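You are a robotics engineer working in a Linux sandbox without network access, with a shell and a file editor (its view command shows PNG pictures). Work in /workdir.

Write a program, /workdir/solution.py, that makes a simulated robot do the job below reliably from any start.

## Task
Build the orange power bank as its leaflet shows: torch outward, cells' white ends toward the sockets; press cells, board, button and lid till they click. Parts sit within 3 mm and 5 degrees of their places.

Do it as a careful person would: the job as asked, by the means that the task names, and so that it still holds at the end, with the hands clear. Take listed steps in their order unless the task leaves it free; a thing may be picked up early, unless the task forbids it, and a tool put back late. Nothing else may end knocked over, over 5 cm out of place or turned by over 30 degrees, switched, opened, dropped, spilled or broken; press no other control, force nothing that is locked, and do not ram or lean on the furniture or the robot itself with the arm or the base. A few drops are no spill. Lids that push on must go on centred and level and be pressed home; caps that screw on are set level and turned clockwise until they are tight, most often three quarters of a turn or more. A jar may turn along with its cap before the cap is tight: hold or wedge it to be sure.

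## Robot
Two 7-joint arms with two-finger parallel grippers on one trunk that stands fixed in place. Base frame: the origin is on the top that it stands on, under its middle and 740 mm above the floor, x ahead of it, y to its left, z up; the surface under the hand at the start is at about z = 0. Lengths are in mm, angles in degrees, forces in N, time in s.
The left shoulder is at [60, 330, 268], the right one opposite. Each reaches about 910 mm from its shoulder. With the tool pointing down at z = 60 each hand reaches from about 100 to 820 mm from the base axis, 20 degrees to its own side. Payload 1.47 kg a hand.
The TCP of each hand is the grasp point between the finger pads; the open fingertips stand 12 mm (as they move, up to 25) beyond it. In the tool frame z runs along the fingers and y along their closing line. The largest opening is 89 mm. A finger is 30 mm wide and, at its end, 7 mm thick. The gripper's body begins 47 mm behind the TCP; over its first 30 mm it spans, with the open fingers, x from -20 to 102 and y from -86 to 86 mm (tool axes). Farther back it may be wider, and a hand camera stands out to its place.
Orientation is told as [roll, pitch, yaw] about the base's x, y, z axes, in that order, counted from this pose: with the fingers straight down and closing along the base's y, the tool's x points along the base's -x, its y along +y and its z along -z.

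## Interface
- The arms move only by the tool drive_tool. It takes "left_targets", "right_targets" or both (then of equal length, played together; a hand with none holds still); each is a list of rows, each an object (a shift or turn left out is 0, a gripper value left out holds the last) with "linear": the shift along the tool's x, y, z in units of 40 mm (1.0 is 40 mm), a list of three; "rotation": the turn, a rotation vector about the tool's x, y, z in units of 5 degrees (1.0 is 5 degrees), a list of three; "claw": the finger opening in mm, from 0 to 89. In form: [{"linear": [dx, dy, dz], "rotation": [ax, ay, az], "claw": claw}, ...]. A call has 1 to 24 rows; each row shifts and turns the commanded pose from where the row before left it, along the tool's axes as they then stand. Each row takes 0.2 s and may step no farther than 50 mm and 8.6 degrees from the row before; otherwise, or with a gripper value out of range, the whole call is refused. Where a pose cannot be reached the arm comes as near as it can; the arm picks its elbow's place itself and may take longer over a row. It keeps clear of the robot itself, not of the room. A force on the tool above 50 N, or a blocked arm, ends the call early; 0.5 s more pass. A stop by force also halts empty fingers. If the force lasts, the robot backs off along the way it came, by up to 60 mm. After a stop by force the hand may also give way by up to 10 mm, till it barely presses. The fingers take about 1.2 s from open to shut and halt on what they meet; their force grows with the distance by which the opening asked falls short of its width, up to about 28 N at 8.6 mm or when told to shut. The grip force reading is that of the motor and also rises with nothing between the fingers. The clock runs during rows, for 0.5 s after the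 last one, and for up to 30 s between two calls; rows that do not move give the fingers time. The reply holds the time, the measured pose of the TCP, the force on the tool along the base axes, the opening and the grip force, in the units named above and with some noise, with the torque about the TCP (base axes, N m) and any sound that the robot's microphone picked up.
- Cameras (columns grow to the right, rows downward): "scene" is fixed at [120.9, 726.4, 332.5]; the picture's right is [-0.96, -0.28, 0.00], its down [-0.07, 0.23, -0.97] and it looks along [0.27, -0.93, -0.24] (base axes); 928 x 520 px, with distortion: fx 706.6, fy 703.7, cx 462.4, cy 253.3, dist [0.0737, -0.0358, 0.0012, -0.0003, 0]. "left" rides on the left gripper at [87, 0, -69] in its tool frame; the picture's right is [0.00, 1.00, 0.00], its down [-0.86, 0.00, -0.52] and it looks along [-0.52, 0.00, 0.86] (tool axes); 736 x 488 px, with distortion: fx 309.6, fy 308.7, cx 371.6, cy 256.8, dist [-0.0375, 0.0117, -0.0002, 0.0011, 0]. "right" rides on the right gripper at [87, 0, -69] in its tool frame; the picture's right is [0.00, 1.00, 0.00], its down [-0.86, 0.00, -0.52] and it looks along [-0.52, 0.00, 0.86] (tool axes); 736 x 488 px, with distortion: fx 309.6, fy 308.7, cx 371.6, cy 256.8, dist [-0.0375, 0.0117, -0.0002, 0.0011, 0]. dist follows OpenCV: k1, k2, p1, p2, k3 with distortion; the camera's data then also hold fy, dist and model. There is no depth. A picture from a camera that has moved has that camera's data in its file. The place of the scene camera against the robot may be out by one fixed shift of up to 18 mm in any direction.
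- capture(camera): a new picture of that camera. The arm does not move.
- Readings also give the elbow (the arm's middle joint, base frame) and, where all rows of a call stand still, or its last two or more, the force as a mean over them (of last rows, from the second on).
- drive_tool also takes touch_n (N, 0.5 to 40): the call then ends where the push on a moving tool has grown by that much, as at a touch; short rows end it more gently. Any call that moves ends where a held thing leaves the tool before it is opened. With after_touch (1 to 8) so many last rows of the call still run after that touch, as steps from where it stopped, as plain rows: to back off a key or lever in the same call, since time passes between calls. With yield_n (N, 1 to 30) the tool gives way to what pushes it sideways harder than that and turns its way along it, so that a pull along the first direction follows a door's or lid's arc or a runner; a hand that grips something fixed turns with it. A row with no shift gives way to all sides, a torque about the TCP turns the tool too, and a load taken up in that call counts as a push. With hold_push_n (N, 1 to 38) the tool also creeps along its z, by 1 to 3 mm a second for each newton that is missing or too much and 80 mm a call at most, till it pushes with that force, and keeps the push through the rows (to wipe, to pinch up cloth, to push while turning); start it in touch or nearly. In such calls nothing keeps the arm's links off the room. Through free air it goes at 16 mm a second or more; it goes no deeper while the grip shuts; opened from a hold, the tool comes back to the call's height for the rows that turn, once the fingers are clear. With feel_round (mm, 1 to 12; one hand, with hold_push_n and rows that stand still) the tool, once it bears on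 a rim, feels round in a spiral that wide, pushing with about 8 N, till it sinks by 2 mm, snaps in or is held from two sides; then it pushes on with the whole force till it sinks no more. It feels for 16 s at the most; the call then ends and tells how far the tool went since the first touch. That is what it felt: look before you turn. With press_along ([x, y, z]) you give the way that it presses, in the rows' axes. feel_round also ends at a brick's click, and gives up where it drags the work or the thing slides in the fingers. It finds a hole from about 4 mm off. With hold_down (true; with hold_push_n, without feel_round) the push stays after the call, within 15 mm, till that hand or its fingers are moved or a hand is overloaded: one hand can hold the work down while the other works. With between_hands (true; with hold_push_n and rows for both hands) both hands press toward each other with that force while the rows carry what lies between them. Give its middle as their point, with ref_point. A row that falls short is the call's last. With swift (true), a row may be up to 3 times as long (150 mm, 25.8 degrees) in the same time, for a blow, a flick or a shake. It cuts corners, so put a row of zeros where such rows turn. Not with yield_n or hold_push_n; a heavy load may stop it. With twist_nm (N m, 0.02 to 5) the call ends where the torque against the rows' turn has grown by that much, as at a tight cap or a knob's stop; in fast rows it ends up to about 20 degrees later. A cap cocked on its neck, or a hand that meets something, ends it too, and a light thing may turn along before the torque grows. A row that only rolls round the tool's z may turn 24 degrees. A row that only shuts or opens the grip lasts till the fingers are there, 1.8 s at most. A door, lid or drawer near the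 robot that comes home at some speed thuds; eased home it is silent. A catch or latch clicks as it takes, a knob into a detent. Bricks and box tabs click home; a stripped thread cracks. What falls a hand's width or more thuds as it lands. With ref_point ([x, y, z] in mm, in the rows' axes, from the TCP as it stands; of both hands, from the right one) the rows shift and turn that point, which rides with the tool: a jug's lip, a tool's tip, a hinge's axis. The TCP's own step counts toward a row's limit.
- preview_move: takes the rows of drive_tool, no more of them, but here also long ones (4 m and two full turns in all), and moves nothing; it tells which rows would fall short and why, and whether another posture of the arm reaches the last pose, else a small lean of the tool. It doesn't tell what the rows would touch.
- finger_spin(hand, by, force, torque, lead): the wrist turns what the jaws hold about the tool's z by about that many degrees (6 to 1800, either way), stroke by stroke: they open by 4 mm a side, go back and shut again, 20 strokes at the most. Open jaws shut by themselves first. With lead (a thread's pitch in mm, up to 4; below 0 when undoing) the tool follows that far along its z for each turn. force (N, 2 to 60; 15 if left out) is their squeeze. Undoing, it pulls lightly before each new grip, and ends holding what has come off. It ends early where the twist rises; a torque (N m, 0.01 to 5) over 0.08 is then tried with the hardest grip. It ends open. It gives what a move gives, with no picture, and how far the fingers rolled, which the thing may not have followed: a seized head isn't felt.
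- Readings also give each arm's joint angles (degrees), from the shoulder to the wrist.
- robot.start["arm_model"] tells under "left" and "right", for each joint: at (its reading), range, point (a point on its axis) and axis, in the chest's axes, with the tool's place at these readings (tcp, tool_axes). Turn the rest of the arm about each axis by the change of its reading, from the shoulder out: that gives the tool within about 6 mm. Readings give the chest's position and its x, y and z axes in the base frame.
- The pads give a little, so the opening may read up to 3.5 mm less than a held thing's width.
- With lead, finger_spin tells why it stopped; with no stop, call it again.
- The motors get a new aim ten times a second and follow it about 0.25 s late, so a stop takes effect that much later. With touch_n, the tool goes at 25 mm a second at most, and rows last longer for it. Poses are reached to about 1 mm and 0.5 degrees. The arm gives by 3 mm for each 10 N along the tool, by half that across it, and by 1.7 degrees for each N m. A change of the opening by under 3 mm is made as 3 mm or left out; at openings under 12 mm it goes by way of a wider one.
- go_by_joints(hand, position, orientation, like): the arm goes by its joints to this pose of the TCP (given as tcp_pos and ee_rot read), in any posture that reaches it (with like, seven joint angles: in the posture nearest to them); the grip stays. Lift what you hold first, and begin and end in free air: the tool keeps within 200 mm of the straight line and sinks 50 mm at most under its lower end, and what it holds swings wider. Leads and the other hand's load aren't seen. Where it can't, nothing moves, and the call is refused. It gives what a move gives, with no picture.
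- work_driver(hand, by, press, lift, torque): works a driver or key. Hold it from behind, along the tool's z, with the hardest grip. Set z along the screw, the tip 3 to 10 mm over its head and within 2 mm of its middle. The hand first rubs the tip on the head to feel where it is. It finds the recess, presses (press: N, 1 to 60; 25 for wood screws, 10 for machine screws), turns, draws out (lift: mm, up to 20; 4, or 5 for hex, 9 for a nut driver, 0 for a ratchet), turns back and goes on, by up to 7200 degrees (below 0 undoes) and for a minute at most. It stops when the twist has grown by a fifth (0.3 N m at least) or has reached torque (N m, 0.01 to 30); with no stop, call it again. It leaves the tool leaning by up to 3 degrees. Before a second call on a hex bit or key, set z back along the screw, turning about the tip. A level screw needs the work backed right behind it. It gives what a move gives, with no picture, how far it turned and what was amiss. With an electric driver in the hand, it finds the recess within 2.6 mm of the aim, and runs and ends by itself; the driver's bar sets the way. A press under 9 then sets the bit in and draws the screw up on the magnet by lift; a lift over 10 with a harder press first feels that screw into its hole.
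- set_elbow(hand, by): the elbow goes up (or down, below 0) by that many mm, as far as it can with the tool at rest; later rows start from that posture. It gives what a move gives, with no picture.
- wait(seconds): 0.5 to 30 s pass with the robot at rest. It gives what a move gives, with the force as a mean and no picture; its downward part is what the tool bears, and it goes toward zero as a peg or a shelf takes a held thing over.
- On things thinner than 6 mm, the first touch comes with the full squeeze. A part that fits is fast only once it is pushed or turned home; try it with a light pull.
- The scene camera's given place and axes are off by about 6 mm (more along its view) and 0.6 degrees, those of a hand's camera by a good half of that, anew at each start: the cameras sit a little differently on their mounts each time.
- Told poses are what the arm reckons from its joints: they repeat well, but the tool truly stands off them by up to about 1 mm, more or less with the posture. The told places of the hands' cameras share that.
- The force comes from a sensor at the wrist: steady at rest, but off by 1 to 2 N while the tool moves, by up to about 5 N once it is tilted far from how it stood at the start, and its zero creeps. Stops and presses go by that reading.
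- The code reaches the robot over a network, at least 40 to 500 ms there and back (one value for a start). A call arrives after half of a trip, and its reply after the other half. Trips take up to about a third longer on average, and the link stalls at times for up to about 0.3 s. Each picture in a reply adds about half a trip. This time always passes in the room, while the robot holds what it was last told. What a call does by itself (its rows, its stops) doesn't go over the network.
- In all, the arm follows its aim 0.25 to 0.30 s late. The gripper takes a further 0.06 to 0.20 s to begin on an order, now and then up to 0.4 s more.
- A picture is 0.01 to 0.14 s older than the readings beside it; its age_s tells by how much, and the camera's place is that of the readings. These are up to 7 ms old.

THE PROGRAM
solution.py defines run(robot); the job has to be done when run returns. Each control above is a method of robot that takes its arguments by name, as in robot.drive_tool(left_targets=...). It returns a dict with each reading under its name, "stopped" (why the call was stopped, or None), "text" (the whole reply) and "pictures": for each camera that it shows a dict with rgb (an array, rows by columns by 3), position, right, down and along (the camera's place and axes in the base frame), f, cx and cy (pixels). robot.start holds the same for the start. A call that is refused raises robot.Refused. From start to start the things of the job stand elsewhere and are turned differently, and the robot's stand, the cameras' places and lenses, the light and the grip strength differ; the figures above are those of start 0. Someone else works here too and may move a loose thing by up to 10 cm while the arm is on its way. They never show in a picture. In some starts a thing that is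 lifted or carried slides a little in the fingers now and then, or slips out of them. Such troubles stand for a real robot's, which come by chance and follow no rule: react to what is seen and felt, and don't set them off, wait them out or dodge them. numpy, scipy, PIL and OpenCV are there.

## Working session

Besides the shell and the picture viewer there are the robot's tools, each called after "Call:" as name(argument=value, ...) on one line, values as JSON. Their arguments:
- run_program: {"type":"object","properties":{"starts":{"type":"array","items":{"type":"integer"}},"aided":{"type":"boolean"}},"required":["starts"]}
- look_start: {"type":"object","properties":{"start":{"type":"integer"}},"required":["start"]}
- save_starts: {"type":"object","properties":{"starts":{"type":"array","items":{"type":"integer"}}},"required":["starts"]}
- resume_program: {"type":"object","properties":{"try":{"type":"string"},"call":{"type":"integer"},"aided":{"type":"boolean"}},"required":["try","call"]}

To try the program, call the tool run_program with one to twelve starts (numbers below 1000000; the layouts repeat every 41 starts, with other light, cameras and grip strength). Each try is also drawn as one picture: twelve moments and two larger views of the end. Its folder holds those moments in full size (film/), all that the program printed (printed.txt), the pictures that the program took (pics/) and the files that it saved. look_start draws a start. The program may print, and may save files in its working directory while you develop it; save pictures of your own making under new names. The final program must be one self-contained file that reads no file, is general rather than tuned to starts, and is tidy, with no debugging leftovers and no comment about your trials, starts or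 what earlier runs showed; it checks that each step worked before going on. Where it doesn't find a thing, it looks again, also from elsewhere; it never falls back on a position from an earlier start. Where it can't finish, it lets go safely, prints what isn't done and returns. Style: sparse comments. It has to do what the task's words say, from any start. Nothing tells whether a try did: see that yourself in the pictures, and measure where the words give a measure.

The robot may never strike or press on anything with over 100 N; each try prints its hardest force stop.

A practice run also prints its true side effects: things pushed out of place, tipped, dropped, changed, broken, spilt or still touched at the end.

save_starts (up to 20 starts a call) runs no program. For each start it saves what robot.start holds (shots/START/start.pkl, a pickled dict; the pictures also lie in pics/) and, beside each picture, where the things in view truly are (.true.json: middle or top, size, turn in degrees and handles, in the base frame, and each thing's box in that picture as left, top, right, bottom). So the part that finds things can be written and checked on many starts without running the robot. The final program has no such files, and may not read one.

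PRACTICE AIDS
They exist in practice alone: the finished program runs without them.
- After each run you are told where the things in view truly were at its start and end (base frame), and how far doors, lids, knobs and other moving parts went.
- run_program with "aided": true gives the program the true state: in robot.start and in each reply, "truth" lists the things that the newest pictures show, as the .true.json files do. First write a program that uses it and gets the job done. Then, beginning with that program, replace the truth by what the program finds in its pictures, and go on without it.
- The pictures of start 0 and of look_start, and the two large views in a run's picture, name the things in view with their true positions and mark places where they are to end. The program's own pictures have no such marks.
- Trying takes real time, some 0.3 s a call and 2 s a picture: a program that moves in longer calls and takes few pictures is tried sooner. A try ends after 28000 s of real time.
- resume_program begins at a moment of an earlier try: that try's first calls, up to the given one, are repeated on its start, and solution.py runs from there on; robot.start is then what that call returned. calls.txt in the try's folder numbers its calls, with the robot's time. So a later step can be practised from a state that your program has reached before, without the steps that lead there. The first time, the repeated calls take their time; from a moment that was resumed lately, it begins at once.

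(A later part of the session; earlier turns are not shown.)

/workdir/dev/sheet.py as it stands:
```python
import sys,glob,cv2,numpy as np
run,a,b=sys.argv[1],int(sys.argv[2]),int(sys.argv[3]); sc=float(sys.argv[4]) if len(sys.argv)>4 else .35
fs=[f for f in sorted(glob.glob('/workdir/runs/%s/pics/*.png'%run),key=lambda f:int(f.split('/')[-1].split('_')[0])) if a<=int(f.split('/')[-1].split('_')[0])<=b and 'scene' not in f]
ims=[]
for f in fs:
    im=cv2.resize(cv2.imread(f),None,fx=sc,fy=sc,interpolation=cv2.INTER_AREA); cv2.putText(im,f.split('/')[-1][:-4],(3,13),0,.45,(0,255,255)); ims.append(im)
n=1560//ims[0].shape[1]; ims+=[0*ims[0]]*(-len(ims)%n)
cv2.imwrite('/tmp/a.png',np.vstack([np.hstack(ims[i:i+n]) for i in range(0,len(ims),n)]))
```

```bash
cd /workdir; cat src/a_kin.py; cat src/b_arms.py
```

```text
import collections
import contextlib
import copy
import functools
import heapq
import itertools

import cv2
import numpy as np
from scipy import ndimage
from scipy.spatial.transform import Rotation

HANDS = ("left", "right")
UP = np.array([0.0, 0.0, 1.0])
TOOL_DOWN = np.diag([-1.0, 1.0, -1.0])


class Trouble(Exception):
    """A step did not work out."""


class Barred(Trouble):
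    """The arm cannot get there in the way that was planned."""


class Missing(Trouble):
    """Things are not where they were last seen."""


class Stuck(Trouble):
    """The part does not go in as it is held."""


class Slipped(Trouble):
    """What the hand held has left it."""

    def __init__(self, part, pose):
        super().__init__("the %s slipped out of the fingers" % part)
        self.part, self.pose = part, pose


# ---------------------------------------------------------------- geometry

def turn_about(axis, degrees):
    a = np.radians(degrees)
    i, j = (axis + 1) % 3, (axis + 2) % 3
    out = np.zeros(np.shape(a) + (3, 3))
    out[..., axis, axis] = 1
    out[..., i, i] = out[..., j, j] = np.cos(a)
    out[..., j, i] = np.sin(a)
    out[..., i, j] = -np.sin(a)
    return out


def frame(pos=(0, 0, 0), rot=None):
    out = np.eye(4)
    out[:3, 3] = pos
    if rot is not None:
        out[:3, :3] = rot
    return out


def flat(x, y, z=0.0, yaw=0.0):
    return frame((x, y, z), turn_about(2, yaw))


def down(x, y, z, yaw=0.0):
    return frame((x, y, z), turn_about(2, yaw) @ TOOL_DOWN)


def twist(v):
    return frame(v[:3], Rotation.from_rotvec(v[3:], degrees=True).as_matrix())


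def untwist(T):
    return np.r_[T[:3, 3], Rotation.from_matrix(T[:3, :3]).as_rotvec(degrees=True)]


def inv(T):
    return frame(-T[:3, :3].T @ T[:3, 3], T[:3, :3].T)


def apply(T, points):
    return np.asarray(points, float) @ T[:3, :3].T + T[:3, 3]


def raised(T, dz):
    return frame((0, 0, dz)) @ T


def yaw_of(T):
    return np.degrees(np.arctan2(T[1, 0], T[0, 0]))


def tilt_of(T):
    return np.degrees(np.arccos(np.clip(T[2, 2], -1, 1)))


def wrap(degrees, period=360.0):
    return (degrees + period / 2) % period - period / 2


def norm(v):
    return np.linalg.norm(v, axis=-1)


def unit(v):
    return v / (norm(v)[..., None] + 1e-12)


# ---------------------------------------------------------------- arm model

LIMITS = np.array([[-175, 175], [-116, 118], [-175, 175], [-3, 181], [-175, 175], [-95, 178], [-175, 175]], float)
SHOULDER = {"left": np.array([60.0, 330, 268]), "right": np.array([60.0, -330, 268])}
SIGNS = {"left": np.array([-1.0, 1, -1, 1, -1, 1, -1]), "right": np.ones(7)}
UPPER, FORE, WRIST = np.array([52.5, 0, 293]), np.array([-77.5, 0, 342.5]), np.array([-76, 0, 246.8])
FLANGE = np.diag([-1.0, -1.0, 1.0])
JOINT_WEIGHT = np.array([1.0, 1.0, 0.7, 0.7, 0.5, 0.5, 0.25])
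PARKED = {"left": np.array([-25.0, -15, 0, 115, 0, 80, -100]), "right": np.array([85.0, 14, -90, 48, 0, 100, -90])}

# Capsules (link, end, end, radius) of the right arm; the left one is its mirror image.
CAPSULES = [
    (0, (0, 0, -240), (0, 0, -130), 60), (0, (0, 0, -100), (0, 0, -90), 54), (1, (0, 0, -60), (0, 0, -5), 46), (1, (0, -5, 0), (0, 80, 0), 47),
    (2, (0, 82, 0), (0, 82, 110), 46), (2, (0, 60, 112), (0, 0, 112), 47), (2, (0, 0, 140), (0, 0, 170), 44),
    (3, (0, 0, 190), (30, 15, 260), 42), (3, (52, 15, 293), (52, -85, 293), 45),
    (4, (0, -85, 0), (-77, -85, 70), 43), (4, (-77, -60, 70), (-77, 0, 70), 42), (4, (-77, 0, 100), (-77, 0, 170), 40),
    (5, (0, 0, -150), (0, -55, -80), 36), (5, (0, -62, -50), (0, -62, 0), 36),
    (6, (0, -40, 0), (0, 15, 0), 38), (6, (-25, 0, 5), (-76, 0, -5), 41), (6, (-76, 0, 20), (-76, 0, 90), 40),
    (7, (0, -22, -125), (0, -22, -85), 35), (7, (0, 22, -125), (0, 22, -85), 35), (7, (0, -48, -75), (0, 48, -75), 22),
    (7, (87, 0, -72), (87, 0, -72), 21), (7, (40, 0, -112), (70, 0, -88), 10), (7, (-42, 0, -115), (-42, 0, -115), 24)]


def _balls():
    rows = []
    for link, a, b, radius in CAPSULES:
        count = 1 + int(np.ceil(norm(np.subtract(b, a)) / 32))
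        rows += [(link, *p, radius) for p in np.linspace(a, b, count)]
    return np.array(rows)


BALLS = _balls()


def forward(hand, q):
    """Each link's rotation and origin; the last are the tool's."""
    a = np.asarray(q, float) * SIGNS[hand]
    rots = [np.broadcast_to(np.eye(3), a.shape[:-1] + (3, 3))]
    for i in range(7):
        rots.append(rots[-1] @ turn_about(1 if i % 2 else 2, a[..., i]))
    rots[7] = rots[7] @ FLANGE
    shoulder = np.broadcast_to(SHOULDER[hand], a.shape[:-1] + (3,))
    elbow = shoulder + rots[3] @ UPPER
    wrist = elbow + rots[4] @ FORE
    return rots, [shoulder] * 4 + [elbow, wrist, wrist, wrist + rots[6] @ WRIST]


def tool_at(hand, q):
    rots, origins = forward(hand, q)
    return frame(origins[7], rots[7])


def postures(hand, T, step=2.0):
    """All joint sets that give the tool pose T, sampled along the last joint."""
    a7 = np.arange(-172, 172.1, step)
    R6 = T[:3, :3] @ FLANGE @ turn_about(2, -a7)
    reach = T[:3, 3] - R6 @ WRIST - SHOULDER[hand]
    c = (norm(reach) ** 2 - UPPER @ UPPER - FORE @ FORE) / (2 * norm(UPPER) * norm(FORE))
    ok = np.abs(c) < 1
    a7, R6, n = a7[ok], R6[ok], unit(reach[ok])
    a4 = np.degrees(np.arccos(c[ok]) + np.arctan2(UPPER[0], UPPER[2]) - np.arctan2(FORE[0], FORE[2]))
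    bend = turn_about(1, a4)
    v = unit(UPPER + bend @ FORE)
    y = np.broadcast_to([0, 1.0, 0], v.shape)
    w = np.cross(v, y)
    k = (R6[:, :, 1] * n).sum(1)
    e1 = R6[:, :, 1] - k[:, None] * n
    cos = -(bend[:, :, 2] * v).sum(1) * k / ((bend[:, :, 2] * w).sum(1) * (norm(e1) + 1e-9))
    e1 = unit(e1)
    found = []
    for side in (1, -1):
        swivel = cos[:, None] * e1 + side * np.sqrt(np.clip(1 - cos ** 2, 0, 1))[:, None] * np.cross(n, e1)
        R3 = np.stack([n, np.cross(swivel, n), swivel], 2) @ np.stack([v, y, w], 1)
        M = np.swapaxes(R3 @ bend, 1, 2) @ R6
        a5, a6 = np.degrees([np.arctan2(-M[:, 0, 1], M[:, 1, 1]), np.arctan2(-M[:, 2, 0], M[:, 2, 2])])
        for s in (1, -1):
            a1, a2, a3 = np.degrees([np.arctan2(s * R3[:, 1, 2], s * R3[:, 0, 2]), s * np.arccos(np.clip(R3[:, 2, 2], -1, 1)),
                                     np.arctan2(s * R3[:, 2, 1], -s * R3[:, 2, 0])])
            found.append(np.stack([a1, a2, a3, a4, a5, a6, a7], 1)[np.abs(cos) < 1] * SIGNS[hand])
    Q = np.vstack(found)
    return Q[((Q > LIMITS[:, 0] + 2) & (Q < LIMITS[:, 1] - 2)).all(1)]


def follow(hand, Q, T):
    """Joint sets after the least joint motion from Q to the tool pose T, and whether each got there."""
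    Q = np.array(Q, float, ndmin=2)
    for _ in range(12):
        rots, origins = forward(hand, Q)
        miss = np.c_[T[:3, 3] - origins[7],
                     200 * Rotation.from_matrix(T[:3, :3] @ np.swapaxes(rots[7], 1, 2)).as_rotvec()]
        if norm(miss).max() < 0.05:
            break
        axes = np.stack([rots[i + 1][:, :, 1 if i % 2 else 2] * SIGNS[hand][i] for i in range(7)], 1)
        levers = origins[7][:, None] - np.stack(origins[1:], 1)
        J = np.concatenate([np.cross(axes, levers), 200 * axes], 2)
        stride = miss * np.minimum(1, 50 / (norm(miss) + 1e-9))[:, None]
        Q += np.degrees(J @ np.linalg.solve(np.swapaxes(J, 1, 2) @ J + 25 * np.eye(6), stride[..., None]))[..., 0]
    return Q, (norm(miss) < 1) & ((Q > LIMITS[:, 0] + 1.5) & (Q < LIMITS[:, 1] - 1.5)).all(1)


def body(hand, Q, extra=()):
    """Centres of the arm's balls, their radii and links; extra balls (x, y, z, r) ride on the tool."""
    rots, origins = forward(hand, np.array(Q, float, ndmin=2))
    balls = BALLS * [1, 1, 1 if hand == "right" else -1, 1, 1]
    if len(extra):
        balls = np.vstack([balls, np.c_[np.full(len(extra), 7), extra]])
    links = balls[:, 0].astype(int)
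    centres = np.concatenate([origins[i][:, None] + balls[links == i, 1:4] @ np.swapaxes(rots[i], 1, 2)
                              for i in range(8)], 1)
    return centres, balls[:, 4], links


def finger_balls(opening):
    half = opening / 2
    balls = ((0, half + 22, -55, 20), (0, half + 10, -25, 17), (0, half + 4, -2, 12), (-9, half + 2, 17, 7), (9, half + 2, 17, 7))
    return [(x, s * y, z, r) for s in (-1, 1) for x, y, z, r in balls]


def gaps(a, ra, b, rb):
    square = (a ** 2).sum(-1)[..., :, None] + (b ** 2).sum(-1)[..., None, :] - 2 * a @ np.swapaxes(b, -1, -2)
    return np.sqrt(np.maximum(square, 0)) - ra[:, None] - rb


class Room:
    """The bench as the arms have to mind it, placed by the far right corner of the work mat."""

    MAST = np.array([(0, 0, z, 20 + z / 60) for z in range(120, 900, 30)] + [(0, 0, 25, 52), (0, 0, 62, 42), (0, 0, 900, 100)]
                    + [(x, y, 97, 15) for x in range(-100, 60, 26) for y in (-13, 13)], float)

    def __init__(self, corner):
        self.front, self.mat_right = corner
        self.wall = self.mat_right - 73
        self.left = self.mat_right + 690

    def clearance(self, hand, Q, other_q, extra=()):
        P, radii, links = body(hand, Q, extra)
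        x, y, z = P[..., 0], P[..., 1], P[..., 2]
        leaflet = np.maximum(0.87 * (self.front + 14 - x) + 0.49 * z, z - 268)
        neighbours = np.maximum(self.left - y, z - 70)
        room = np.minimum.reduce([y - self.wall, leaflet, self.front + 230 - x, neighbours]) - radii - 14 * (links < 7)
        arm = (links > 1) & (np.arange(len(links)) < len(BALLS))
        worst = np.minimum(room[:, links > 1].min(1), (z - radii - 12 * (links < 7))[:, arm].min(1) - 10)
        other = HANDS[hand == "left"]
        fixed, fixed_radii = self.MAST[:, :3], self.MAST[:, 3]
        if other_q is not None:
            O, other_radii, _ = body(other, other_q, finger_balls(89))
            fixed, fixed_radii = np.vstack([fixed, O[0]]), np.r_[fixed_radii, other_radii]
        moving = links > 1
        radii = radii + 7 * (links < 7) * moving
        worst = np.minimum(worst, gaps(P[:, moving], radii[moving], fixed, fixed_radii).min((1, 2)) - 2)
        near, far = links < 3, links > 4
        worst = np.minimum(worst, gaps(P[:, far], radii[far], P[:, near], radii[near]).min((1, 2)) - 3)
        near, far = (links == 3) | (links == 4), links == 7
        return np.minimum(worst, gaps(P[:, far], radii[far], P[:, near], radii[near]).min((1, 2)) + 7)


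def strain(Q):
    """How awkward postures are: near limits, near singular, wrist turned over, elbow low or shoulder turned backward."""
    edge = np.minimum(Q - LIMITS[:, 0], LIMITS[:, 1] - Q)
    return (2 * np.clip(14 - edge, 0, None).sum(-1) + 2 * np.clip(30 - np.abs(Q[..., 5]), 0, None)
            + 2 * np.clip(45 - Q[..., 3], 0, None) + 0.25 * np.abs(Q[..., 4]) + 0.05 * np.abs(Q[..., 2])
            + 0.5 * np.clip(np.abs(Q[..., 1]) - 60, 0, None) + np.clip(-90 - Q[..., 0], 0, None))


def choose_posture(room, hand, poses, other_q, extra=(), near=None, step=2.0):
    """Best (cost, joint sets) for a chain of poses, the later ones reached by straight rows."""
    Q = postures(hand, poses[0], step)
    if not len(Q):
        return np.inf, None
    chain, cost, alive = [], np.zeros(len(Q)), np.ones(len(Q), bool)
    if near is not None:
        cost += 0.12 * norm((Q - near) * JOINT_WEIGHT)
    for T in poses:
        if chain:
            Q, alive = follow(hand, Q, T)
        gap = room.clearance(hand, Q, other_q, extra)
        cost = cost + (strain(Q) + 0.06 * np.clip(45 - gap, 0, None) ** 2) / len(poses)
        alive &= (gap > 5) & (Q[:, 3] > 39)
        if not alive.any():
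            return np.inf, None
        chain, cost, Q = [c[alive] for c in chain + [Q]], cost[alive], Q[alive]
    best = np.argmin(cost)
    return cost[best], [c[best] for c in chain]


def lowest(hand, Q, extra):
    centres, radii, links = body(hand, Q, extra)
    return (centres[..., 2] - radii)[:, links == 7].min(1)


def shortest_way(nodes, surcharge):
    """The cheapest chain from the first node to the second; a stretch is priced only when its turn comes."""
    N = np.array(nodes)
    length = norm((N[:, None] - N) * JOINT_WEIGHT) + 12
    done, heap, checks = {}, [(0.0, 0.0, 0, None, True)], 0
    while heap and 1 not in done and checks < 1500:
        _, cost, i, parent, checked = heapq.heappop(heap)
        if i in done:
            continue
        if not checked:
            checks += 1
            cost += surcharge(N[parent], N[i])
            if np.isfinite(cost):
                heapq.heappush(heap, (cost + 1.5 * length[i, 1] * (i != 1), cost, i, parent, True))
            continue
        done[i] = parent
        for j in range(len(N)):
            if j not in done:
                total = cost + length[i, j]
                heapq.heappush(heap, (total + 1.5 * length[j, 1] * (j != 1), total, j, i, False))
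    way, i = [], 1 if 1 in done else None
    while i is not None:
        way.append(N[i])
        i = done[i]
    return way[::-1]


def way_out(hand, q, clearance):
    """The joint set after the shift that draws the tool and its load out of a tight corner; q itself if there is none."""
    for _ in range(12):
        if clearance(q)[0] > 3:
            break
        steps = [follow(hand, q, frame(10 * way) @ tool_at(hand, q)) for way in np.vstack([np.eye(3), -np.eye(3)[:2]])]
        best = max((Q[0] for Q, reached in steps if reached[0]), key=lambda p: clearance(p)[0], default=q)
        if clearance(best)[0] < clearance(q)[0] + 3:
            break
        q = best
    return q


def find_way(room, hand, first, last, other_q, extra, rng, trail, barred):
    """Joint sets from first to last, with clear joint-straight stretches between them. The trail is where the arm has been."""
    def clearance(Q):
        return room.clearance(hand, Q, other_q, extra)

    def search(nodes, tight):
        """Less room than usual will do near the tight joint sets."""
        def surcharge(a, b):
            Q = np.linspace(a, b, 3 + int(norm((b - a) * JOINT_WEIGHT) / 2))
            if any(norm(a - p) < 3 and norm(b - q) < 3 for p, q in barred) or lowest(hand, Q, extra).min() < floor:
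                return np.inf
            need = np.minimum(16, (tight_gaps - 2 + 0.25 * norm((Q[:, None] - tight) * JOINT_WEIGHT)).min(1))
            if (clearance(Q[::6]) < need[::6]).any() or (clearance(Q) < need).any():
                return np.inf
            rots, origins = forward(hand, Q)
            return 150 * max(0, rots[7][:, 2, 2].max() + 0.9) + max(0, -origins[7][:, 0].min())

        tight_gaps = clearance(tight)
        return shortest_way(nodes, surcharge)

    def scatter(spread):
        lifted = [follow(hand, q, raised(tool_at(hand, q), part * spread)) for q in ends for part in (0.5, 2, 4)]
        mix = rng.uniform(0, 1, (1500, 7)) * 0.4 + rng.uniform(-0.1, 0.7, (1500, 1))
        Q = np.clip(start + mix * (goal - start) + rng.normal(0, spread * 0.5, (1500, 7)), LIMITS[:, 0] + 4, LIMITS[:, 1] - 4)
        rots, origins = forward(hand, Q)
        ok = (origins[7][:, 2] > 100) & (origins[7][:, 2] < 750) & (origins[7][:, 0] > -420)
        Q = Q[ok][np.argsort(rots[7][ok, 2, 2] + rng.uniform(0, spread / 100, ok.sum()))][:300]
        return [q[0] for q, reached in lifted if reached[0]] + list(Q[clearance(Q) > 25][:70])

    start, goal = ends = [way_out(hand, q, clearance) for q in (first, last)]
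    floor = min(34, lowest(hand, ends, extra).min() - 3)
    nodes, way = ends, search(ends, ends)
    for spread in (25, 45, 70, 100):
        if not way:
            nodes = nodes + scatter(spread)
            way = search(nodes, ends)
        if not way and spread == 25:
            known = ends + [q for q in trail if clearance(q)[0] > 4]
            way = search(known, known)
    return way and [first] * (start is not first) + way + [last] * (goal is not last)


def in_stretches(hand, a, b):
    """Splits a joint-straight move until the tool keeps near a straight line, and tilts little, in each piece."""
    rots, origins = forward(hand, np.linspace(a, b, 13))
    path, axes = origins[7], rots[7][:, :, 2]
    stray = norm(path - np.linspace(path[0], path[-1], 13)).max()
    if stray < 120 and path[:, 2].min() > min(path[0, 2], path[-1, 2]) - 25 and (axes @ axes[0]).min() > 0.8:
        return [b]
    return in_stretches(hand, a, (a + b) / 2) + in_stretches(hand, (a + b) / 2, b)



# ---------------------------------------------------------------- moving

def other(hand):
    return HANDS[hand == "left"]


class Arms:
    """Moves one hand at a time and keeps the newest readings."""

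    def __init__(self, robot):
        self.robot, self.room = robot, None
        self.state = robot.start
        self.rng = np.random.default_rng(0)
        self.aim = {hand: self.pose(hand) for hand in HANDS}
        self.trail = {hand: collections.deque(maxlen=40) for hand in HANDS}
        self.load = None
        self.clicks = 0

    def pose(self, hand):
        rot = Rotation.from_euler("xyz", self.state[hand + "_ee_rot"], degrees=True).as_matrix()
        return frame(self.state[hand + "_tcp_pos"], rot @ TOOL_DOWN)

    def joints(self, hand):
        return np.array(self.state[hand + "_joint angles"], float)

    def width(self, hand):
        return self.state[hand + "_width"]

    def force(self, hand):
        return np.array(self.state[hand + "_ft_force"], float)

    def bulk(self, hand):
        return finger_balls(self.width(hand)) + (self.load.balls() if self.load and self.load.hand == hand else [])

    def read(self, reply):
        self.state = reply
        self.clicks += sum(line.count("snap") + line.count("click") for line in reply["text"].splitlines() if "heard" in line)
        if self.load and self.load.gone(self.width(self.load.hand), reply[self.load.hand + "_grasp_force"]):
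            load, self.load = self.load, None
            self.aim[load.hand] = self.pose(load.hand)
            raise Slipped(load.thing.part, self.aim[load.hand] @ load.offset)

    def drive(self, hand, rows, **options):
        """Plays rows; returns why they were stopped, if they were."""
        for i in range(0, len(rows), 24):
            self.read(self.robot.drive_tool(**{hand + "_targets": rows[i:i + 24]}, **options))
            if self.state["stopped"]:
                self.aim[hand] = self.pose(hand)
                break
            for row in rows[i:i + 24]:
                self.aim[hand] = self.aim[hand] @ twist(np.r_[40 * np.array(row.get("linear", (0, 0, 0))),
                                                              5 * np.array(row.get("rotation", (0, 0, 0)))])
        return self.state["stopped"]

    def rows(self, start, goal, stride):
        shift = goal[:3, 3] - start[:3, 3]
        turn = untwist(inv(start) @ goal)[3:]
        count = max(1, int(np.ceil(max(norm(shift) / stride, norm(turn) / 6))))
        axes = [start[:3, :3] @ twist(np.r_[0, 0, 0, turn * i / count])[:3, :3] for i in range(count)]
        return [{"linear": (shift @ R / count / 40).tolist(), "rotation": (turn / count / 5).tolist()} for R in axes]

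    def line(self, hand, goal, stride=15.0, rest=0, **options):
        start = self.aim[hand]
        stopped = self.drive(hand, self.rows(start, goal, stride) + [{}] * rest, **options)
        if stopped and "row's line" in self.state["text"]:
            way = unit(goal[:3, 3] - start[:3, 3])
            self.aim[hand] = frame(way * (way @ (self.pose(hand) - start)[:3, 3])) @ start
        return stopped

    def open_line(self, hand, *goals):
        """Whether the arm can go straight to these poses in turn, clear of the room and of the robot."""
        Q, rows = self.joints(hand), []
        for start, goal in zip((self.aim[hand],) + goals, goals):
            step = untwist(inv(start) @ goal)
            for part in (0.34, 0.67, 1.0):
                Q, ok = follow(hand, Q, start @ twist(part * step))
                if not ok[0] or self.room.clearance(hand, Q, self.joints(other(hand)), self.bulk(hand))[0] < 2:
                    return False
            rows += self.rows(start, goal, 15.0)
        return "short" not in self.robot.preview_move(**{hand + "_targets": rows[:24]})["text"]

    def stray(self, hand, goal):
        """How far the tool stands beside a goal, along the tool's x and y."""
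        return (((self.pose(hand) - goal)[:3, 3] * [1, 1, 0]) @ goal[:3, :3])[:2]

    def rise(self, hand):
        """Lifts a low hand straight up into free air."""
        lack = 45 - lowest(hand, self.joints(hand), self.bulk(hand))[0]
        if lack > 12:
            self.line(hand, raised(self.aim[hand], lack), 6)

    def claw(self, hand, opening):
        if abs(self.width(hand) - opening) > 1.5:
            self.drive(hand, [{"claw": float(opening)}, {}, {}])

    def off(self, hand, q):
        """How far the forearm and the hand stand from where these joint angles would put them."""
        centres, _, links = body(hand, [self.joints(hand), q])
        return norm(centres[0] - centres[1])[links > 2].max()

    def travel(self, hand, goal):
        """Goes to a set of joint angles through free air."""
        barred, trail = [], self.trail[hand]
        for _ in range(6):
            if self.off(hand, goal) < 4:
                return
            way = find_way(self.room, hand, self.joints(hand), goal, self.joints(other(hand)), self.bulk(hand), self.rng, trail, barred)
            if not way:
                break
            for q in way:
                if all(norm((q - known) * JOINT_WEIGHT) > 3 for known in trail):
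                    trail.append(q)
            for a, b in zip(way, way[1:]):
                if not all(self.by_joints(hand, q) for q in in_stretches(hand, a, b)):
                    barred.append((a, b))
                    break
            else:
                return
        raise Barred("no clear way for the %s arm" % hand)

    def glide(self, hand, goal):
        """Goes to a nearby pose by the joints, since rows may swing the elbow. Tells whether it could."""
        Q, ok = follow(hand, self.joints(hand), goal)
        way = np.linspace(self.joints(hand), Q[0], 7)
        heights = lowest(hand, way, self.bulk(hand))
        return (ok[0] and Q[0, 3] > 20 and heights.min() > heights[0] - 6
                and self.room.clearance(hand, way[1:], self.joints(other(hand)), self.bulk(hand)).min() > 2
                and self.by_joints(hand, Q[0], 0))

    def by_joints(self, hand, q, splits=3):
        T = tool_at(hand, q)
        angles = Rotation.from_matrix(T[:3, :3] @ TOOL_DOWN).as_euler("xyz", degrees=True)
        try:
            self.read(self.robot.go_by_joints(hand=hand, position=T[:3, 3].tolist(), orientation=angles.tolist(), like=q.tolist()))
        except self.robot.Refused:
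            return splits > 0 and all(self.by_joints(hand, p, splits - 1) for p in ((self.joints(hand) + q) / 2, q))
        self.aim[hand] = self.pose(hand) if self.state["stopped"] else T
        return not self.state["stopped"] and (np.abs(self.joints(hand) - q).max() < 15 or self.off(hand, q) < 15)
```

```bash
cd /workdir; cat src/c_see.py; cat dev/n29.py; ls runs | tail -30; ls /tmp/*.py /tmp/*.pkl
```

```text
# ---------------------------------------------------------------- shapes

class Solid:
    """A convex prism: an anticlockwise outline drawn out along one axis."""

    def __init__(self, outline, low, high, axis=2, paint="orange", smooth=False):
        outline, n = np.asarray(outline, float), len(outline)
        order = np.argsort([(axis + 1) % 3, (axis + 2) % 3, axis])
        side = unit(np.roll(outline, -1, 0) - outline)
        self.corners = np.vstack([np.c_[outline, np.full(n, h)] for h in (low, high)])[:, order]
        self.normals = np.vstack([np.c_[side[:, 1], -side[:, 0], np.zeros(n)], -UP, UP])[:, order]
        self.offsets = (self.corners @ self.normals.T).max(0)
        self.paint = paint
        self.edges = []
        for i in range(n):
            j = (i + 1) % n
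            self.edges += [(i, j, i, n, False), (n + i, n + j, i, n + 1, False), (j, n + j, i, j, smooth)]

    def moved(self, T):
        solid = copy.copy(self)
        solid.corners, solid.normals = apply(T, self.corners), self.normals @ T[:3, :3].T
        solid.offsets = (solid.corners @ solid.normals.T).max(0)
        return solid


def box(x, y, z, paint="orange"):
    (x0, x1), (y0, y1) = sorted(x), sorted(y)
    return Solid([(x0, y0), (x1, y0), (x1, y1), (x0, y1)], min(z), max(z), 2, paint)


def drum(radius, span, axis, paint, centre=(0, 0), sides=24):
    a = np.linspace(0, 2 * np.pi, sides, endpoint=False)
    return Solid(radius * np.c_[np.cos(a), np.sin(a)] + centre, *sorted(span), axis, paint, smooth=True)


def slab(u, v, cut, span, axis, paint, facets=1):
    """A rectangle with its corners cut or rounded, drawn out along an axis."""
    outline = []
    for k, centre in enumerate([(u[1] - cut, v[1] - cut), (u[0] + cut, v[1] - cut), (u[0] + cut, v[0] + cut), (u[1] - cut, v[0] + cut)]):
        a = np.radians(90 * k + np.linspace(0, 90, facets + 1))
        outline += list(centre + cut * np.c_[np.cos(a), np.sin(a)])
    return Solid(outline, *sorted(span), axis, paint, smooth=facets > 1)


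class Shape:
    """Solids, with points along those of their edges that can show. Blinds only hide."""

    def __init__(self, solids, spacing=2.0, blinds=()):
        self.solids = solids
        every = list(solids) + list(blinds)
        self.normals = np.vstack([s.normals for s in every])
        self.offsets = np.concatenate([s.offsets for s in every])
        self.firsts = np.cumsum([0] + [len(s.offsets) for s in every[:-1]])
        self.corners = np.vstack([s.corners for s in solids])
        self.hull = np.vstack([s.corners for s in every])
        rows, base = [], 0
        for k, s in enumerate(solids):
            for a, b, f, g, smooth in s.edges:
                count = max(1, int(round(norm(s.corners[a] - s.corners[b]) / spacing)))
                rows += [(base + a, base + b, self.firsts[k] + f, self.firsts[k] + g, smooth, k, (i + 0.5) / count) for i in range(count)]
            base += len(s.corners)
        rows = np.array(rows)
        a, b, f, g = rows[:, :4].astype(int).T
        points = self.corners[a] + rows[:, 6:] * (self.corners[b] - self.corners[a])
        beside = [self.distance(points + 0.08 * (p * self.normals[f] + q * self.normals[g])) < 0 for p, q in ((1, -1), (-1, 1), (1, 1))]
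        keep = ~np.any(beside, 0)
        self.ends, self.share, self.points = np.c_[a, b][keep], rows[keep, 6:], points[keep]
        self.tangents = unit(self.corners[b] - self.corners[a])[keep]
        self.faces = np.stack([self.normals[f], self.normals[g]], 1)[keep]
        self.smooth = rows[keep, 4] > 0
        self.paints = np.array([s.paint for s in solids])[rows[keep, 5].astype(int)]

    def distance(self, points):
        return np.maximum.reduceat(points @ self.normals.T - self.offsets, self.firsts, 1).min(1)

    def hides(self, eye, points, margin=-0.05):
        """Whether the shape, grown by the margin, stands between the eye and each point."""
        out = (points @ self.normals.T - self.offsets - margin).astype(np.float32)
        rate = ((eye - points) @ self.normals.T).astype(np.float32)
        rate[rate == 0] = 1e-6
        t = -out / rate
        enter = np.maximum.reduceat(np.where(rate < 0, t, 0), self.firsts, 1)
        leave = np.minimum.reduceat(np.where(rate > 0, t, 1), self.firsts, 1)
        return (enter < leave).any(1)


# ---------------------------------------------------------------- cameras

NOMINAL_MOUNT = frame((86.8, 0, -68.8), turn_about(1, -31.15) @ turn_about(2, 90))


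def sample(image, uv):
    grid = uv.reshape(len(uv), -1, 2).astype(np.float32)
    return cv2.remap(image, grid, None, cv2.INTER_LINEAR, borderMode=cv2.BORDER_REPLICATE).reshape(uv.shape[:-1] + (3,))


class Shot:
    """A hand camera's picture, with the tool's pose and opening as it was taken."""

    def __init__(self, picture, tcp, opening, mount):
        self.rgb = np.asarray(picture["rgb"], np.float32)
        axes = Rotation.from_matrix(np.array([picture[k] for k in ("right", "down", "along")], float).T).as_matrix()
        self.tool = frame(tcp, axes @ NOMINAL_MOUNT[:3, :3].T)
        self.camera = self.tool @ mount
        self.opening = opening
        self.focal = np.array([picture["f"], picture.get("fy", picture["f"])], float)
        self.centre = np.array([picture["cx"], picture["cy"]], float)
        self.dist = np.array(picture.get("dist", np.zeros(5)), float)
        self.size = np.array(self.rgb.shape[1::-1])
        self.blinds = []

    def among(self, things, margin=0.25):
        shot = copy.copy(self)
        shot.blinds = self.blinds + [(thing.shape, thing.pose, margin) for thing in things]
        return shot

    def pixels(self, points):
        c = (points - self.camera[:3, 3]) @ self.camera[:3, :3]
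        x, y = np.moveaxis(np.clip(c[..., :2] / np.maximum(c[..., 2:], 1), -2.5, 2.5), -1, 0)
        k1, k2, p1, p2, k3 = self.dist
        r = np.minimum(x * x + y * y, 3)
        gain = 1 + r * (k1 + r * (k2 + r * k3))
        return np.stack([x * gain + 2 * p1 * x * y + p2 * (r + 2 * x * x),
                         y * gain + p1 * (r + 2 * y * y) + 2 * p2 * x * y], -1) * self.focal + self.centre

    def colours(self, uv):
        return sample(self.rgb, uv)

    def shows(self, points):
        uv = self.pixels(points)
        seen = ((uv > 4) & (uv < self.size - 5)).all(1)
        for shape, pose, margin in self.blinds:
            back = inv(pose)
            seen[seen] = ~shape.hides(apply(back, self.camera[:3, 3]), apply(back, points[seen]), margin)
        return seen


# ---------------------------------------------------------------- fitting

HUES = {"orange": (50, 17), "red": (27, 15), "yellow": (80, 16), "green": (168, 24), "blue": (258, 17), "mat": (220, 18)}

TONES = {"chalk": (75, 110, 900, 999), "foam": (45, 60, 100, 125), "soot": (-9, 0, 55, 75)}  # greys, where the mat shows 90


def ramp(value, low, high):
    return np.clip((value - low) / (high - low), 0, 1)


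def likeness(rgb, paint):
    """How well colours go with a paint, from 0 to 1, in light or shade."""
    r, g, b = np.moveaxis(rgb, -1, 0)
    total = r + g + b + 30
    u, v = (r - g) / total, ((r + g) / 2 - b) / total
    chroma = np.hypot(u, v)
    if paint in HUES:
        hue, spread = HUES[paint]
        return ramp(chroma, 0.06, 0.13) * ramp(np.abs(wrap(np.degrees(np.arctan2(v, u)) - hue)), 1.3 * spread, 0.7 * spread)
    if paint == "black":
        return ramp(total, 260, 150)
    if paint in TONES:
        return ramp(chroma, 0.16, 0.09) * np.interp(rgb.mean(-1), TONES[paint], (0, 1, 1, 0))
    return ramp(chroma, 0.16, 0.09) if paint in ("white", "grey") else np.ones_like(total)


def visible_edges(shot, shape, pose):
    """The edge points in view: their indices, pixels, outward normals and whether they are on the outline."""
    eye = apply(inv(pose), shot.camera[:3, 3])
    sight = unit(eye - shape.points)
    facing = (shape.faces * sight[:, None]).sum(2)
    rim = facing.min(1) <= 0
    index = np.flatnonzero((facing.max(1) > 0) & (rim | ~shape.smooth) & (np.abs((sight * shape.tangents).sum(1)) < 0.95))
    index = index[~shape.hides(eye, shape.points[index])]
    index = index[shot.shows(apply(pose, shape.points[index]))]
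    points = shape.points[index]
    side = unit(np.cross(sight[index], shape.tangents[index]))
    side *= np.where((side * shape.faces[index].sum(1)).sum(1) < 0, -1, 1)[:, None]
    uv, ahead, aside = (shot.pixels(apply(pose, p)) for p in (points, points + 0.1 * shape.tangents[index], points + 0.1 * side))
    normal = unit(ahead - uv)[:, ::-1] * [1, -1]
    normal *= np.where((normal * (aside - uv)).sum(1) < 0, -1, 1)[:, None]
    return index, uv, normal, rim[index] & ~shape.hides(eye, eye + 3 * (points + 0.7 * side - eye))


def edge_evidence(shot, shape, pose, reach):
    """Per edge point: how it moves across its edge with the pose, and places and strengths of edges near it."""
    index, uv, normal, outline = visible_edges(shot, shape, pose)
    keep = outline | (shape.paints[index] != "black")
    index, uv, normal, outline = index[keep], uv[keep], normal[keep], outline[keep]
    steps = np.arange(-reach - 2, reach + 2.1, 0.5)
    if len(index) < 4:
        return np.zeros((0, 6)), *np.zeros((2, 0, len(steps) - 8)), np.zeros(0)
    along = normal[:, None, None, ::-1] * [1, -1] * np.arange(-2.5, 3)[:, None]
    colours = shot.colours(uv[:, None, None] + steps[:, None, None] * normal[:, None, None] + along).mean(2)
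    slope = norm(colours[:, 2:] - colours[:, :-2])
    left, mid, right = slope[:, 2:-4], slope[:, 3:-3], slope[:, 4:-2]
    top = (mid > left) & (mid >= right)
    places = steps[4:-4] + top * 0.25 * (left - right) / np.minimum(left - 2 * mid + right, -1e-9)
    inside, outside = colours[:, :-8], colours[:, 8:]
    contrast = (0.6 * mid + 0.15 * norm(outside - inside)) / (colours[:, 4:-4].mean(2) + 30)
    lighter = (inside - outside).sum(2) / ((inside + outside).sum(2) + 60)
    fitting = np.ones(top.shape)
    for paint in set(shape.paints[index]):
        rows = shape.paints[index] == paint
        near, far = likeness(inside[rows], paint), likeness(outside[rows], paint)
        if paint == "black":
            step = near * ramp(-lighter[rows], 0, 0.1)
        elif paint == "white":
            step = near * np.maximum(ramp(lighter[rows], -0.02, 0.08), 1 - far)
        else:
            step = near * (1 - (0.75 if paint in HUES else 0.3) * far)
        fitting[rows] = np.where(outline[rows, None], step, np.maximum(near, far))
    strength = top * contrast ** 2 / (contrast ** 2 + 0.1 ** 2) * (0.08 + 0.92 * fitting)
    moved = [shot.pixels(apply(pose @ twist(0.01 * d), shape.points[index])) for d in np.eye(6)]
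    return ((np.array(moved) - uv) * normal).sum(2).T / 0.01, places, strength, np.where(outline, 1.0, 0.5)


def best_offset(J, strength, weight, sigma, reach):
    """Searches the prior's range for the twist that brings most points onto edges."""
    rng = np.random.default_rng(1)
    leverage = (J @ np.linalg.inv(J.T @ J / len(J) + np.diag(1 / sigma ** 2)) * J).sum(1)
    some = np.argsort(rng.uniform(size=len(J)) / (leverage + 1e-6))[:300]
    weight = weight * (leverage + 0.5) ** (0.8 if len(J) <= 300 else 0.4)
    J, strength, weight = J[some], strength[some], weight[some]
    tries = np.vstack([np.zeros(6), 1.2 * sigma * rng.normal(size=(900, 6))])
    blur = max(reach / 6, 1.5)
    while True:
        kernel = np.exp(-0.5 * (np.arange(-6 * blur, 6 * blur + 0.1) / (2 * blur)) ** 2)
        spread = ndimage.grey_dilation(np.log(strength + 1e-3), structure=np.log(kernel)[None], mode="constant", cval=-9)
        cell = np.clip(np.rint(2 * (tries @ J.T + reach)), 0, strength.shape[1] - 1).astype(int)
        score = np.exp(spread)[np.arange(len(J)), cell] @ weight / weight.sum() - 0.006 * ((tries / sigma) ** 2).sum(1)
        best = tries[np.argsort(-score)[:30]]
        if blur <= 1.0:
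            return best[0]
        jitter = np.linalg.cholesky(np.linalg.inv(J.T @ J / len(J) / (0.6 * blur) ** 2 + np.diag(4 / sigma ** 2)))
        tries = np.vstack([best, np.repeat(best, 15, 0) + rng.normal(size=(450, 6)) @ jitter.T])
        blur = max(1.0, np.round(1.3 * blur) / 2)


def outline_misfit(shot, shape, pose):
    """How badly a shape's outline suits a picture, whatever its exact place in it."""
    J, places, strength, weight = edge_evidence(shot, shape, pose, 3)
    rows = (weight == 1) & (strength.max(1) > 0.3)
    if rows.sum() < 20:
        return 1.0
    A, offsets = np.c_[J[rows][:, [0, 1, 2, 5]], np.ones(rows.sum())], places[rows, strength[rows].argmax(1)]
    miss = np.zeros(len(A))
    for _ in range(3):
        trust = 1 / np.hypot(1, 2 * miss)
        miss = offsets - A @ np.linalg.lstsq(A * trust[:, None], offsets * trust, rcond=None)[0]
    return np.log1p((miss / 0.3) ** 2).mean()


def fit(views, guess, sigma, search=True):
    """The pose near the guess whose edges suit the (shot, shape) views best, and the share of edges found.

    sigma says how far off the guess may be, along and about its own axes."""
    sigma, x = np.array(sigma, float), np.zeros(6)
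    reach, share = 3, 0.0
    if search:
        J = np.vstack([edge_evidence(shot, shape, guess, 0)[0] for shot, shape in views])
        reach = int(np.clip(2.5 * np.percentile(norm(J * sigma), 80), 4, 40)) if len(J) else 4
    for stage in range(4):
        found = [edge_evidence(shot, shape, guess @ twist(x), reach) for shot, shape in views]
        J, places, strength, weight = (np.concatenate(part) for part in zip(*found))
        if len(J) < 8:
            return guess, 0.0
        if search and stage == 0:
            x, reach = best_offset(J, strength, weight, sigma, reach), 4
            continue
        trust = np.concatenate([np.full(len(f[0]), min(1.0, 70 / max(len(f[0]), 1))) for f in found])
        step = np.zeros(6)
        for blur in ((1.6, 1.3, 1.1), (1.2, 1.0, 0.9), (0.9, 0.8, 0.8))[max(stage - 1, 0)]:
            pull = strength * np.exp(-0.5 * ((places - (J @ step)[:, None]) / blur) ** 2)
            total = pull.sum(1)
            w = trust * total / (total + 0.3)
            target = (pull * places).sum(1) / (total + 1e-9)
            step = np.linalg.solve((J.T * w) @ J + np.diag(1 / sigma ** 2), (J.T * w) @ target - x / sigma ** 2)
        x = x + step
        share = ramp(total, 0.05, 0.4) @ weight / weight.sum()
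    return guess @ twist(x), share


def fit_lengthwise(views, guess, sigma):
    """A long thing's sides suit it however far it has slid, so a poor fit is tried again from either end."""
    pose, share = fit(views, guess, sigma)
    rivals = [fit(views, guess @ flat(shift, 0), sigma) for shift in (-7, 7) if share < 0.87]
    return max([(pose, share)] + [rival for rival in rivals if rival[1] > share + 0.1], key=lambda found: found[1])
import sys
sys.argv=sys.argv[:1]
__name__='x'
exec(open('/workdir/dev/kin.py').read())
def lay29(rest=(74,-467,-81)):
    room=Room((455,-670))
    r=Thing('plate rest',flat(*rest[:2],0,rest[2]))
    T=[Thing('shell',flat(263,-376,0,-93)),r]+[Thing(k,r.pose@p) for k,p in RACK.items()]
    pr=Thing('pad rest',flat(394,-545.5,0,-92)); T+=[pr]+[Thing('pad',pr.pose@p.pose) for p in RESTING_PADS]
    T+=[Thing('cell',flat(x,y,CELL_RADIUS,a)) for x,y,a in ((171,-316,106),(398,-113,77),(166,-443,-6),(389,-206,26))]
    T+=[Thing('board',flat(248,-529,13,-85)),Thing('board rest',flat(248,-529,0,-85)),Thing('button',flat(357,-659)),Thing('lid',flat(388,-396,0,-86)),Thing('cell rest',flat(255,-205,0,-90))]
    return room,T
076_start31
076_start32
076_start33
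076_start34
079_start235
079_start236
079_start238
079_start29
080_start235
080_start237
080_start238
080_start29
081_start239
081_start251
082_start249
082_start255
082_start259
082_start265
082_start269
082_start275
083_start246
083_start247
083_start248
083_start250
083_start252
083_start253
083_start254
083_start256
083_start257
083_start258
/tmp/b.py
/tmp/diag.py
/tmp/e.py
/tmp/e1.py
/tmp/e2.py
/tmp/e3.py
/tmp/e4.py
/tmp/elb.pkl
/tmp/h2old.py
/tmp/h2v.py
/tmp/k.py
/tmp/l.py
/tmp/p.py
/tmp/r.py
/tmp/rows.pkl
/tmp/s256.pkl
/tmp/t.py
/tmp/t1.py
/tmp/t2.py
/tmp/t3.py
/tmp/tab.py
/tmp/v.py
/tmp/v1.py
/tmp/x.py
```

```bash
cd /workdir; ls runs/083_start252/pics | grep png | tr '\n' ' ' | head -c 3000; echo; sed -n 270,330p runs/083_start252/calls.txt; sed -n 530,560p runs/083_start252/calls.txt; cat dev/ed.py; cat runs/083_start252/printed.txt
```

```text
000_left.png 000_right.png 000_scene.png 002_left.png 004_right.png 011_left.png 015_left.png 018_left.png 022_left.png 027_left.png 033_left.png 041_left.png 047_left.png 050_left.png 063_left.png 067_left.png 079_left.png 088_left.png 095_left.png 1007_left.png 1010_left.png 1021_left.png 1024_left.png 102_left.png 1032_left.png 1049_left.png 1052_left.png 105_left.png 1062_left.png 1065_left.png 1074_left.png 1098_right.png 1101_right.png 1118_right.png 1121_right.png 1130_right.png 1152_left.png 1155_left.png 1165_left.png 1168_left.png 1178_left.png 117_left.png 1184_left.png 1188_left.png 1198_left.png 1201_left.png 120_left.png 1211_left.png 1217_left.png 1220_left.png 1231_left.png 1235_left.png 1238_left.png 1246_left.png 1250_left.png 1253_left.png 1266_left.png 127_left.png 1285_left.png 135_left.png 143_left.png 147_left.png 150_left.png 162_left.png 165_left.png 169_left.png 173_left.png 178_left.png 186_left.png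 190_left.png 194_left.png 217_right.png 220_right.png 223_right.png 227_right.png 234_right.png 239_right.png 243_right.png 260_right.png 263_right.png 267_right.png 270_right.png 274_right.png 277_right.png 556_right.png 559_right.png 564_right.png 568_right.png 572_right.png 575_right.png 587_left.png 592_left.png 595_left.png 600_left.png 604_left.png 607_left.png 634_right.png 640_right.png 643_right.png 672_left.png 676_left.png 679_left.png 689_left.png 692_left.png 695_left.png 700_left.png 703_left.png 714_left.png 717_left.png 720_left.png 724_left.png 728_left.png 735_left.png 739_left.png 742_left.png 762_left.png 765_left.png 769_left.png 773_left.png 777_left.png 783_left.png 787_left.png 791_left.png 816_right.png 821_right.png 824_right.png 851_left.png 855_left.png 858_left.png 868_left.png 871_left.png 877_left.png 884_left.png 889_left.png 892_left.png 902_left.png 905_left.png 913_left.png 930_left.png 933_left.png 943_left.png 946_left.png 954_left.png 968_left.png 971_left.png 981_left.png 984_left.png 992_left.png 
270 563.1 s go_by_joints
271 566.4 s go_by_joints
272 570.5 s go_by_joints
273 572.6 s go_by_joints
274 575.1 s go_by_joints
275 576.8 s go_by_joints
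276 580.1 s go_by_joints
277 581.9 s go_by_joints
278 583.9 s go_by_joints
279 585.6 s go_by_joints
280 589.9 s go_by_joints
281 592.7 s go_by_joints
282 594.8 s go_by_joints
283 596.6 s go_by_joints
284 598.8 s go_by_joints
285 600.5 s go_by_joints
286 602.1 s go_by_joints
287 602.9 s preview_move
288 606.5 s go_by_joints
289 608.5 s go_by_joints
290 610.9 s go_by_joints
291 613.3 s go_by_joints
292 616.1 s go_by_joints
293 618.2 s go_by_joints
294 620.1 s go_by_joints
295 622.2 s go_by_joints
296 623.8 s go_by_joints
297 625.4 s go_by_joints
298 627.4 s go_by_joints
299 629.1 s go_by_joints
300 630.6 s go_by_joints
301 632.5 s go_by_joints
302 635.1 s go_by_joints
303 638.0 s go_by_joints
304 640.0 s go_by_joints
305 644.7 s drive_tool
306 647.5 s go_by_joints
307 650.1 s go_by_joints
308 652.2 s go_by_joints
309 654.3 s go_by_joints
310 656.0 s go_by_joints
311 657.7 s go_by_joints
312 660.6 s go_by_joints
313 662.5 s go_by_joints
314 665.1 s go_by_joints
315 667.1 s go_by_joints
316 669.6 s go_by_joints
317 671.5 s go_by_joints
318 673.6 s go_by_joints
319 676.4 s go_by_joints
320 678.1 s go_by_joints
321 679.7 s go_by_joints
322 681.4 s go_by_joints
323 685.5 s drive_tool
324 687.8 s go_by_joints
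325 689.9 s go_by_joints
326 692.8 s go_by_joints
327 695.0 s go_by_joints
328 699.5 s go_by_joints
329 701.8 s go_by_joints
330 703.5 s go_by_joints
530 1160.9 s capture
531 1162.9 s drive_tool
532 1165.5 s drive_tool
533 1168.3 s drive_tool
534 1169.7 s drive_tool
535 1171.6 s drive_tool
536 1173.6 s drive_tool
537 1174.9 s drive_tool
538 1176.7 s go_by_joints
539 1177.1 s preview_move
540 1178.5 s drive_tool
541 1180.2 s drive_tool
542 1181.6 s drive_tool
543 1183.2 s drive_tool
544 1186.8 s drive_tool
545 1189.2 s wait
546 1191.6 s drive_tool
547 1197.3 s go_by_joints
548 1199.4 s drive_tool
549 1200.8 s wait
550 1201.3 s capture
551 1203.4 s go_by_joints
552 1204.9 s wait
553 1205.3 s capture
554 1207.3 s go_by_joints
555 1208.7 s wait
556 1209.0 s capture
557 1212.5 s go_by_joints
558 1215.9 s go_by_joints
559 1217.3 s wait
560 1217.7 s capture
def sub(f,a,b,n=1):
    f='/workdir/src/'+f+'.py' if '/' not in f else f
    s=open(f).read(); assert s.count(a)>=1,(f,a); open(f,'w').write(s.replace(a,b,n))
def cut(f,a,b,new):
    f='/workdir/src/'+f+'.py' if '/' not in f else f
    s=open(f).read(); i=s.index(a); j=s.index(b,i+1) if b else len(s); open(f,'w').write(s[:i]+new+s[j:])
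The power bank is built.
```

```bash
cd /workdir; python3 - <<'E'
import itertools
L=[l.split() for l in open('runs/083_start252/calls.txt') if l[0].isdigit()]
out=[]
for k,g in itertools.groupby(L[195:720],key=lambda l:l[3]):
    g=list(g); out.append('%s:%s%s'%(g[0][0],k[:4],'x%d'%len(g) if len(g)>1 else ''))
print(' '.join(out))
E
head -3 runs/083_start252/calls.txt; python3 dev/sheet.py 083_start252 150 700 0.3
```

```text
196:capt 197:go_bx3 200:wait 201:capt 202:go_b 203:wait 204:capt 205:drivx7 212:go_bx4 216:wait 217:go_b 218:driv 219:wait 220:capt 221:go_b 222:wait 223:capt 224:go_b 225:wait 226:capt 227:go_b 228:wait 229:capt 230:go_bx2 232:wait 233:capt 234:go_b 235:wait 236:capt 237:driv 238:go_bx49 287:prev 288:go_bx17 305:driv 306:go_bx17 323:driv 324:go_bx14 338:driv 339:go_bx2 341:prev 342:drivx6 348:go_bx4 352:driv 353:wait 354:capt 355:go_b 356:wait 357:capt 358:go_bx3 361:wait 362:capt 363:go_b 364:wait 365:capt 366:go_bx2 368:wait 369:capt 370:go_b 371:wait 372:capt 373:driv 374:go_bx5 379:prev 380:go_b 381:wait 382:capt 383:go_bx2 385:wait 386:capt 387:go_b 388:wait 389:capt 390:go_b 391:prev 392:go_b 393:wait 394:capt 395:go_bx2 397:wait 398:capt 399:go_b 400:wait 401:capt 402:drivx7 409:go_b 410:prev 411:drivx7 418:go_bx6 424:prev 425:go_b 426:wait 427:capt 428:go_bx3 431:wait 432:capt 433:go_b 434:wait 435:capt 436:drivx7 443:go_bx5 448:prev 449:drivx7 456:go_bx4 460:prev 461:go_b 462:wait 463:capt 464:go_bx2 466:wait 467:capt 468:go_b 469:wait 470:capt 471:drivx5 476:go_b 477:wait 478:go_b 479:wait 480:capt 481:go_b 482:wait 483:capt 484:go_b 485:wait 486:capt 487:go_bx2 489:wait 490:capt 491:go_b 492:wait 493:capt 494:go_b 495:prev 496:drivx5 501:go_b 502:wait 503:capt 504:go_b 505:wait 506:capt 507:go_b 508:wait 509:capt 510:go_bx2 512:wait 513:capt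 514:go_bx2 516:wait 517:capt 518:driv 519:go_b 520:prev 521:go_b 522:wait 523:capt 524:go_bx2 526:wait 527:capt 528:go_b 529:wait 530:capt 531:drivx7 538:go_b 539:prev 540:drivx5 545:wait 546:driv 547:go_b 548:driv 549:wait 550:capt 551:go_b 552:wait 553:capt 554:go_b 555:wait 556:capt 557:go_bx2 559:wait 560:capt 561:go_bx2 563:wait 564:capt 565:driv 566:go_b 567:prev 568:go_b 569:wait 570:capt 571:go_bx2 573:wait 574:capt 575:go_b 576:wait 577:capt 578:drivx7 585:go_b 586:prev 587:drivx6 593:go_bx6 599:prev 600:go_b 601:wait 602:capt 603:go_bx3 606:wait 607:capt 608:go_b 609:wait 610:capt 611:drivx7 618:go_bx3 621:prev 622:drivx7 629:go_bx4 633:prev 634:go_b 635:wait 636:capt 637:go_bx2 639:wait 640:capt 641:go_b 642:wait 643:capt 644:drivx5 649:go_b 650:prev 651:driv 652:wait 653:capt 654:driv 655:wait 656:capt 657:drivx3 660:wait 661:capt 662:drivx5 667:wait 668:capt 669:go_b 670:prev 671:go_b 672:wait 673:capt 674:go_b 675:wait 676:capt 677:drivx5 682:go_b 683:prev 684:driv 685:wait 686:capt 687:driv 688:wait 689:capt 690:drivx6 696:wait 697:capt 698:prev 699:drivx10 709:go_b 710:prev 711:go_b 712:wait 713:capt 714:go_b 715:wait 716:capt 717:drivx4
1 1.3 s wait
2 1.7 s capture
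3 3.3 s wait
```

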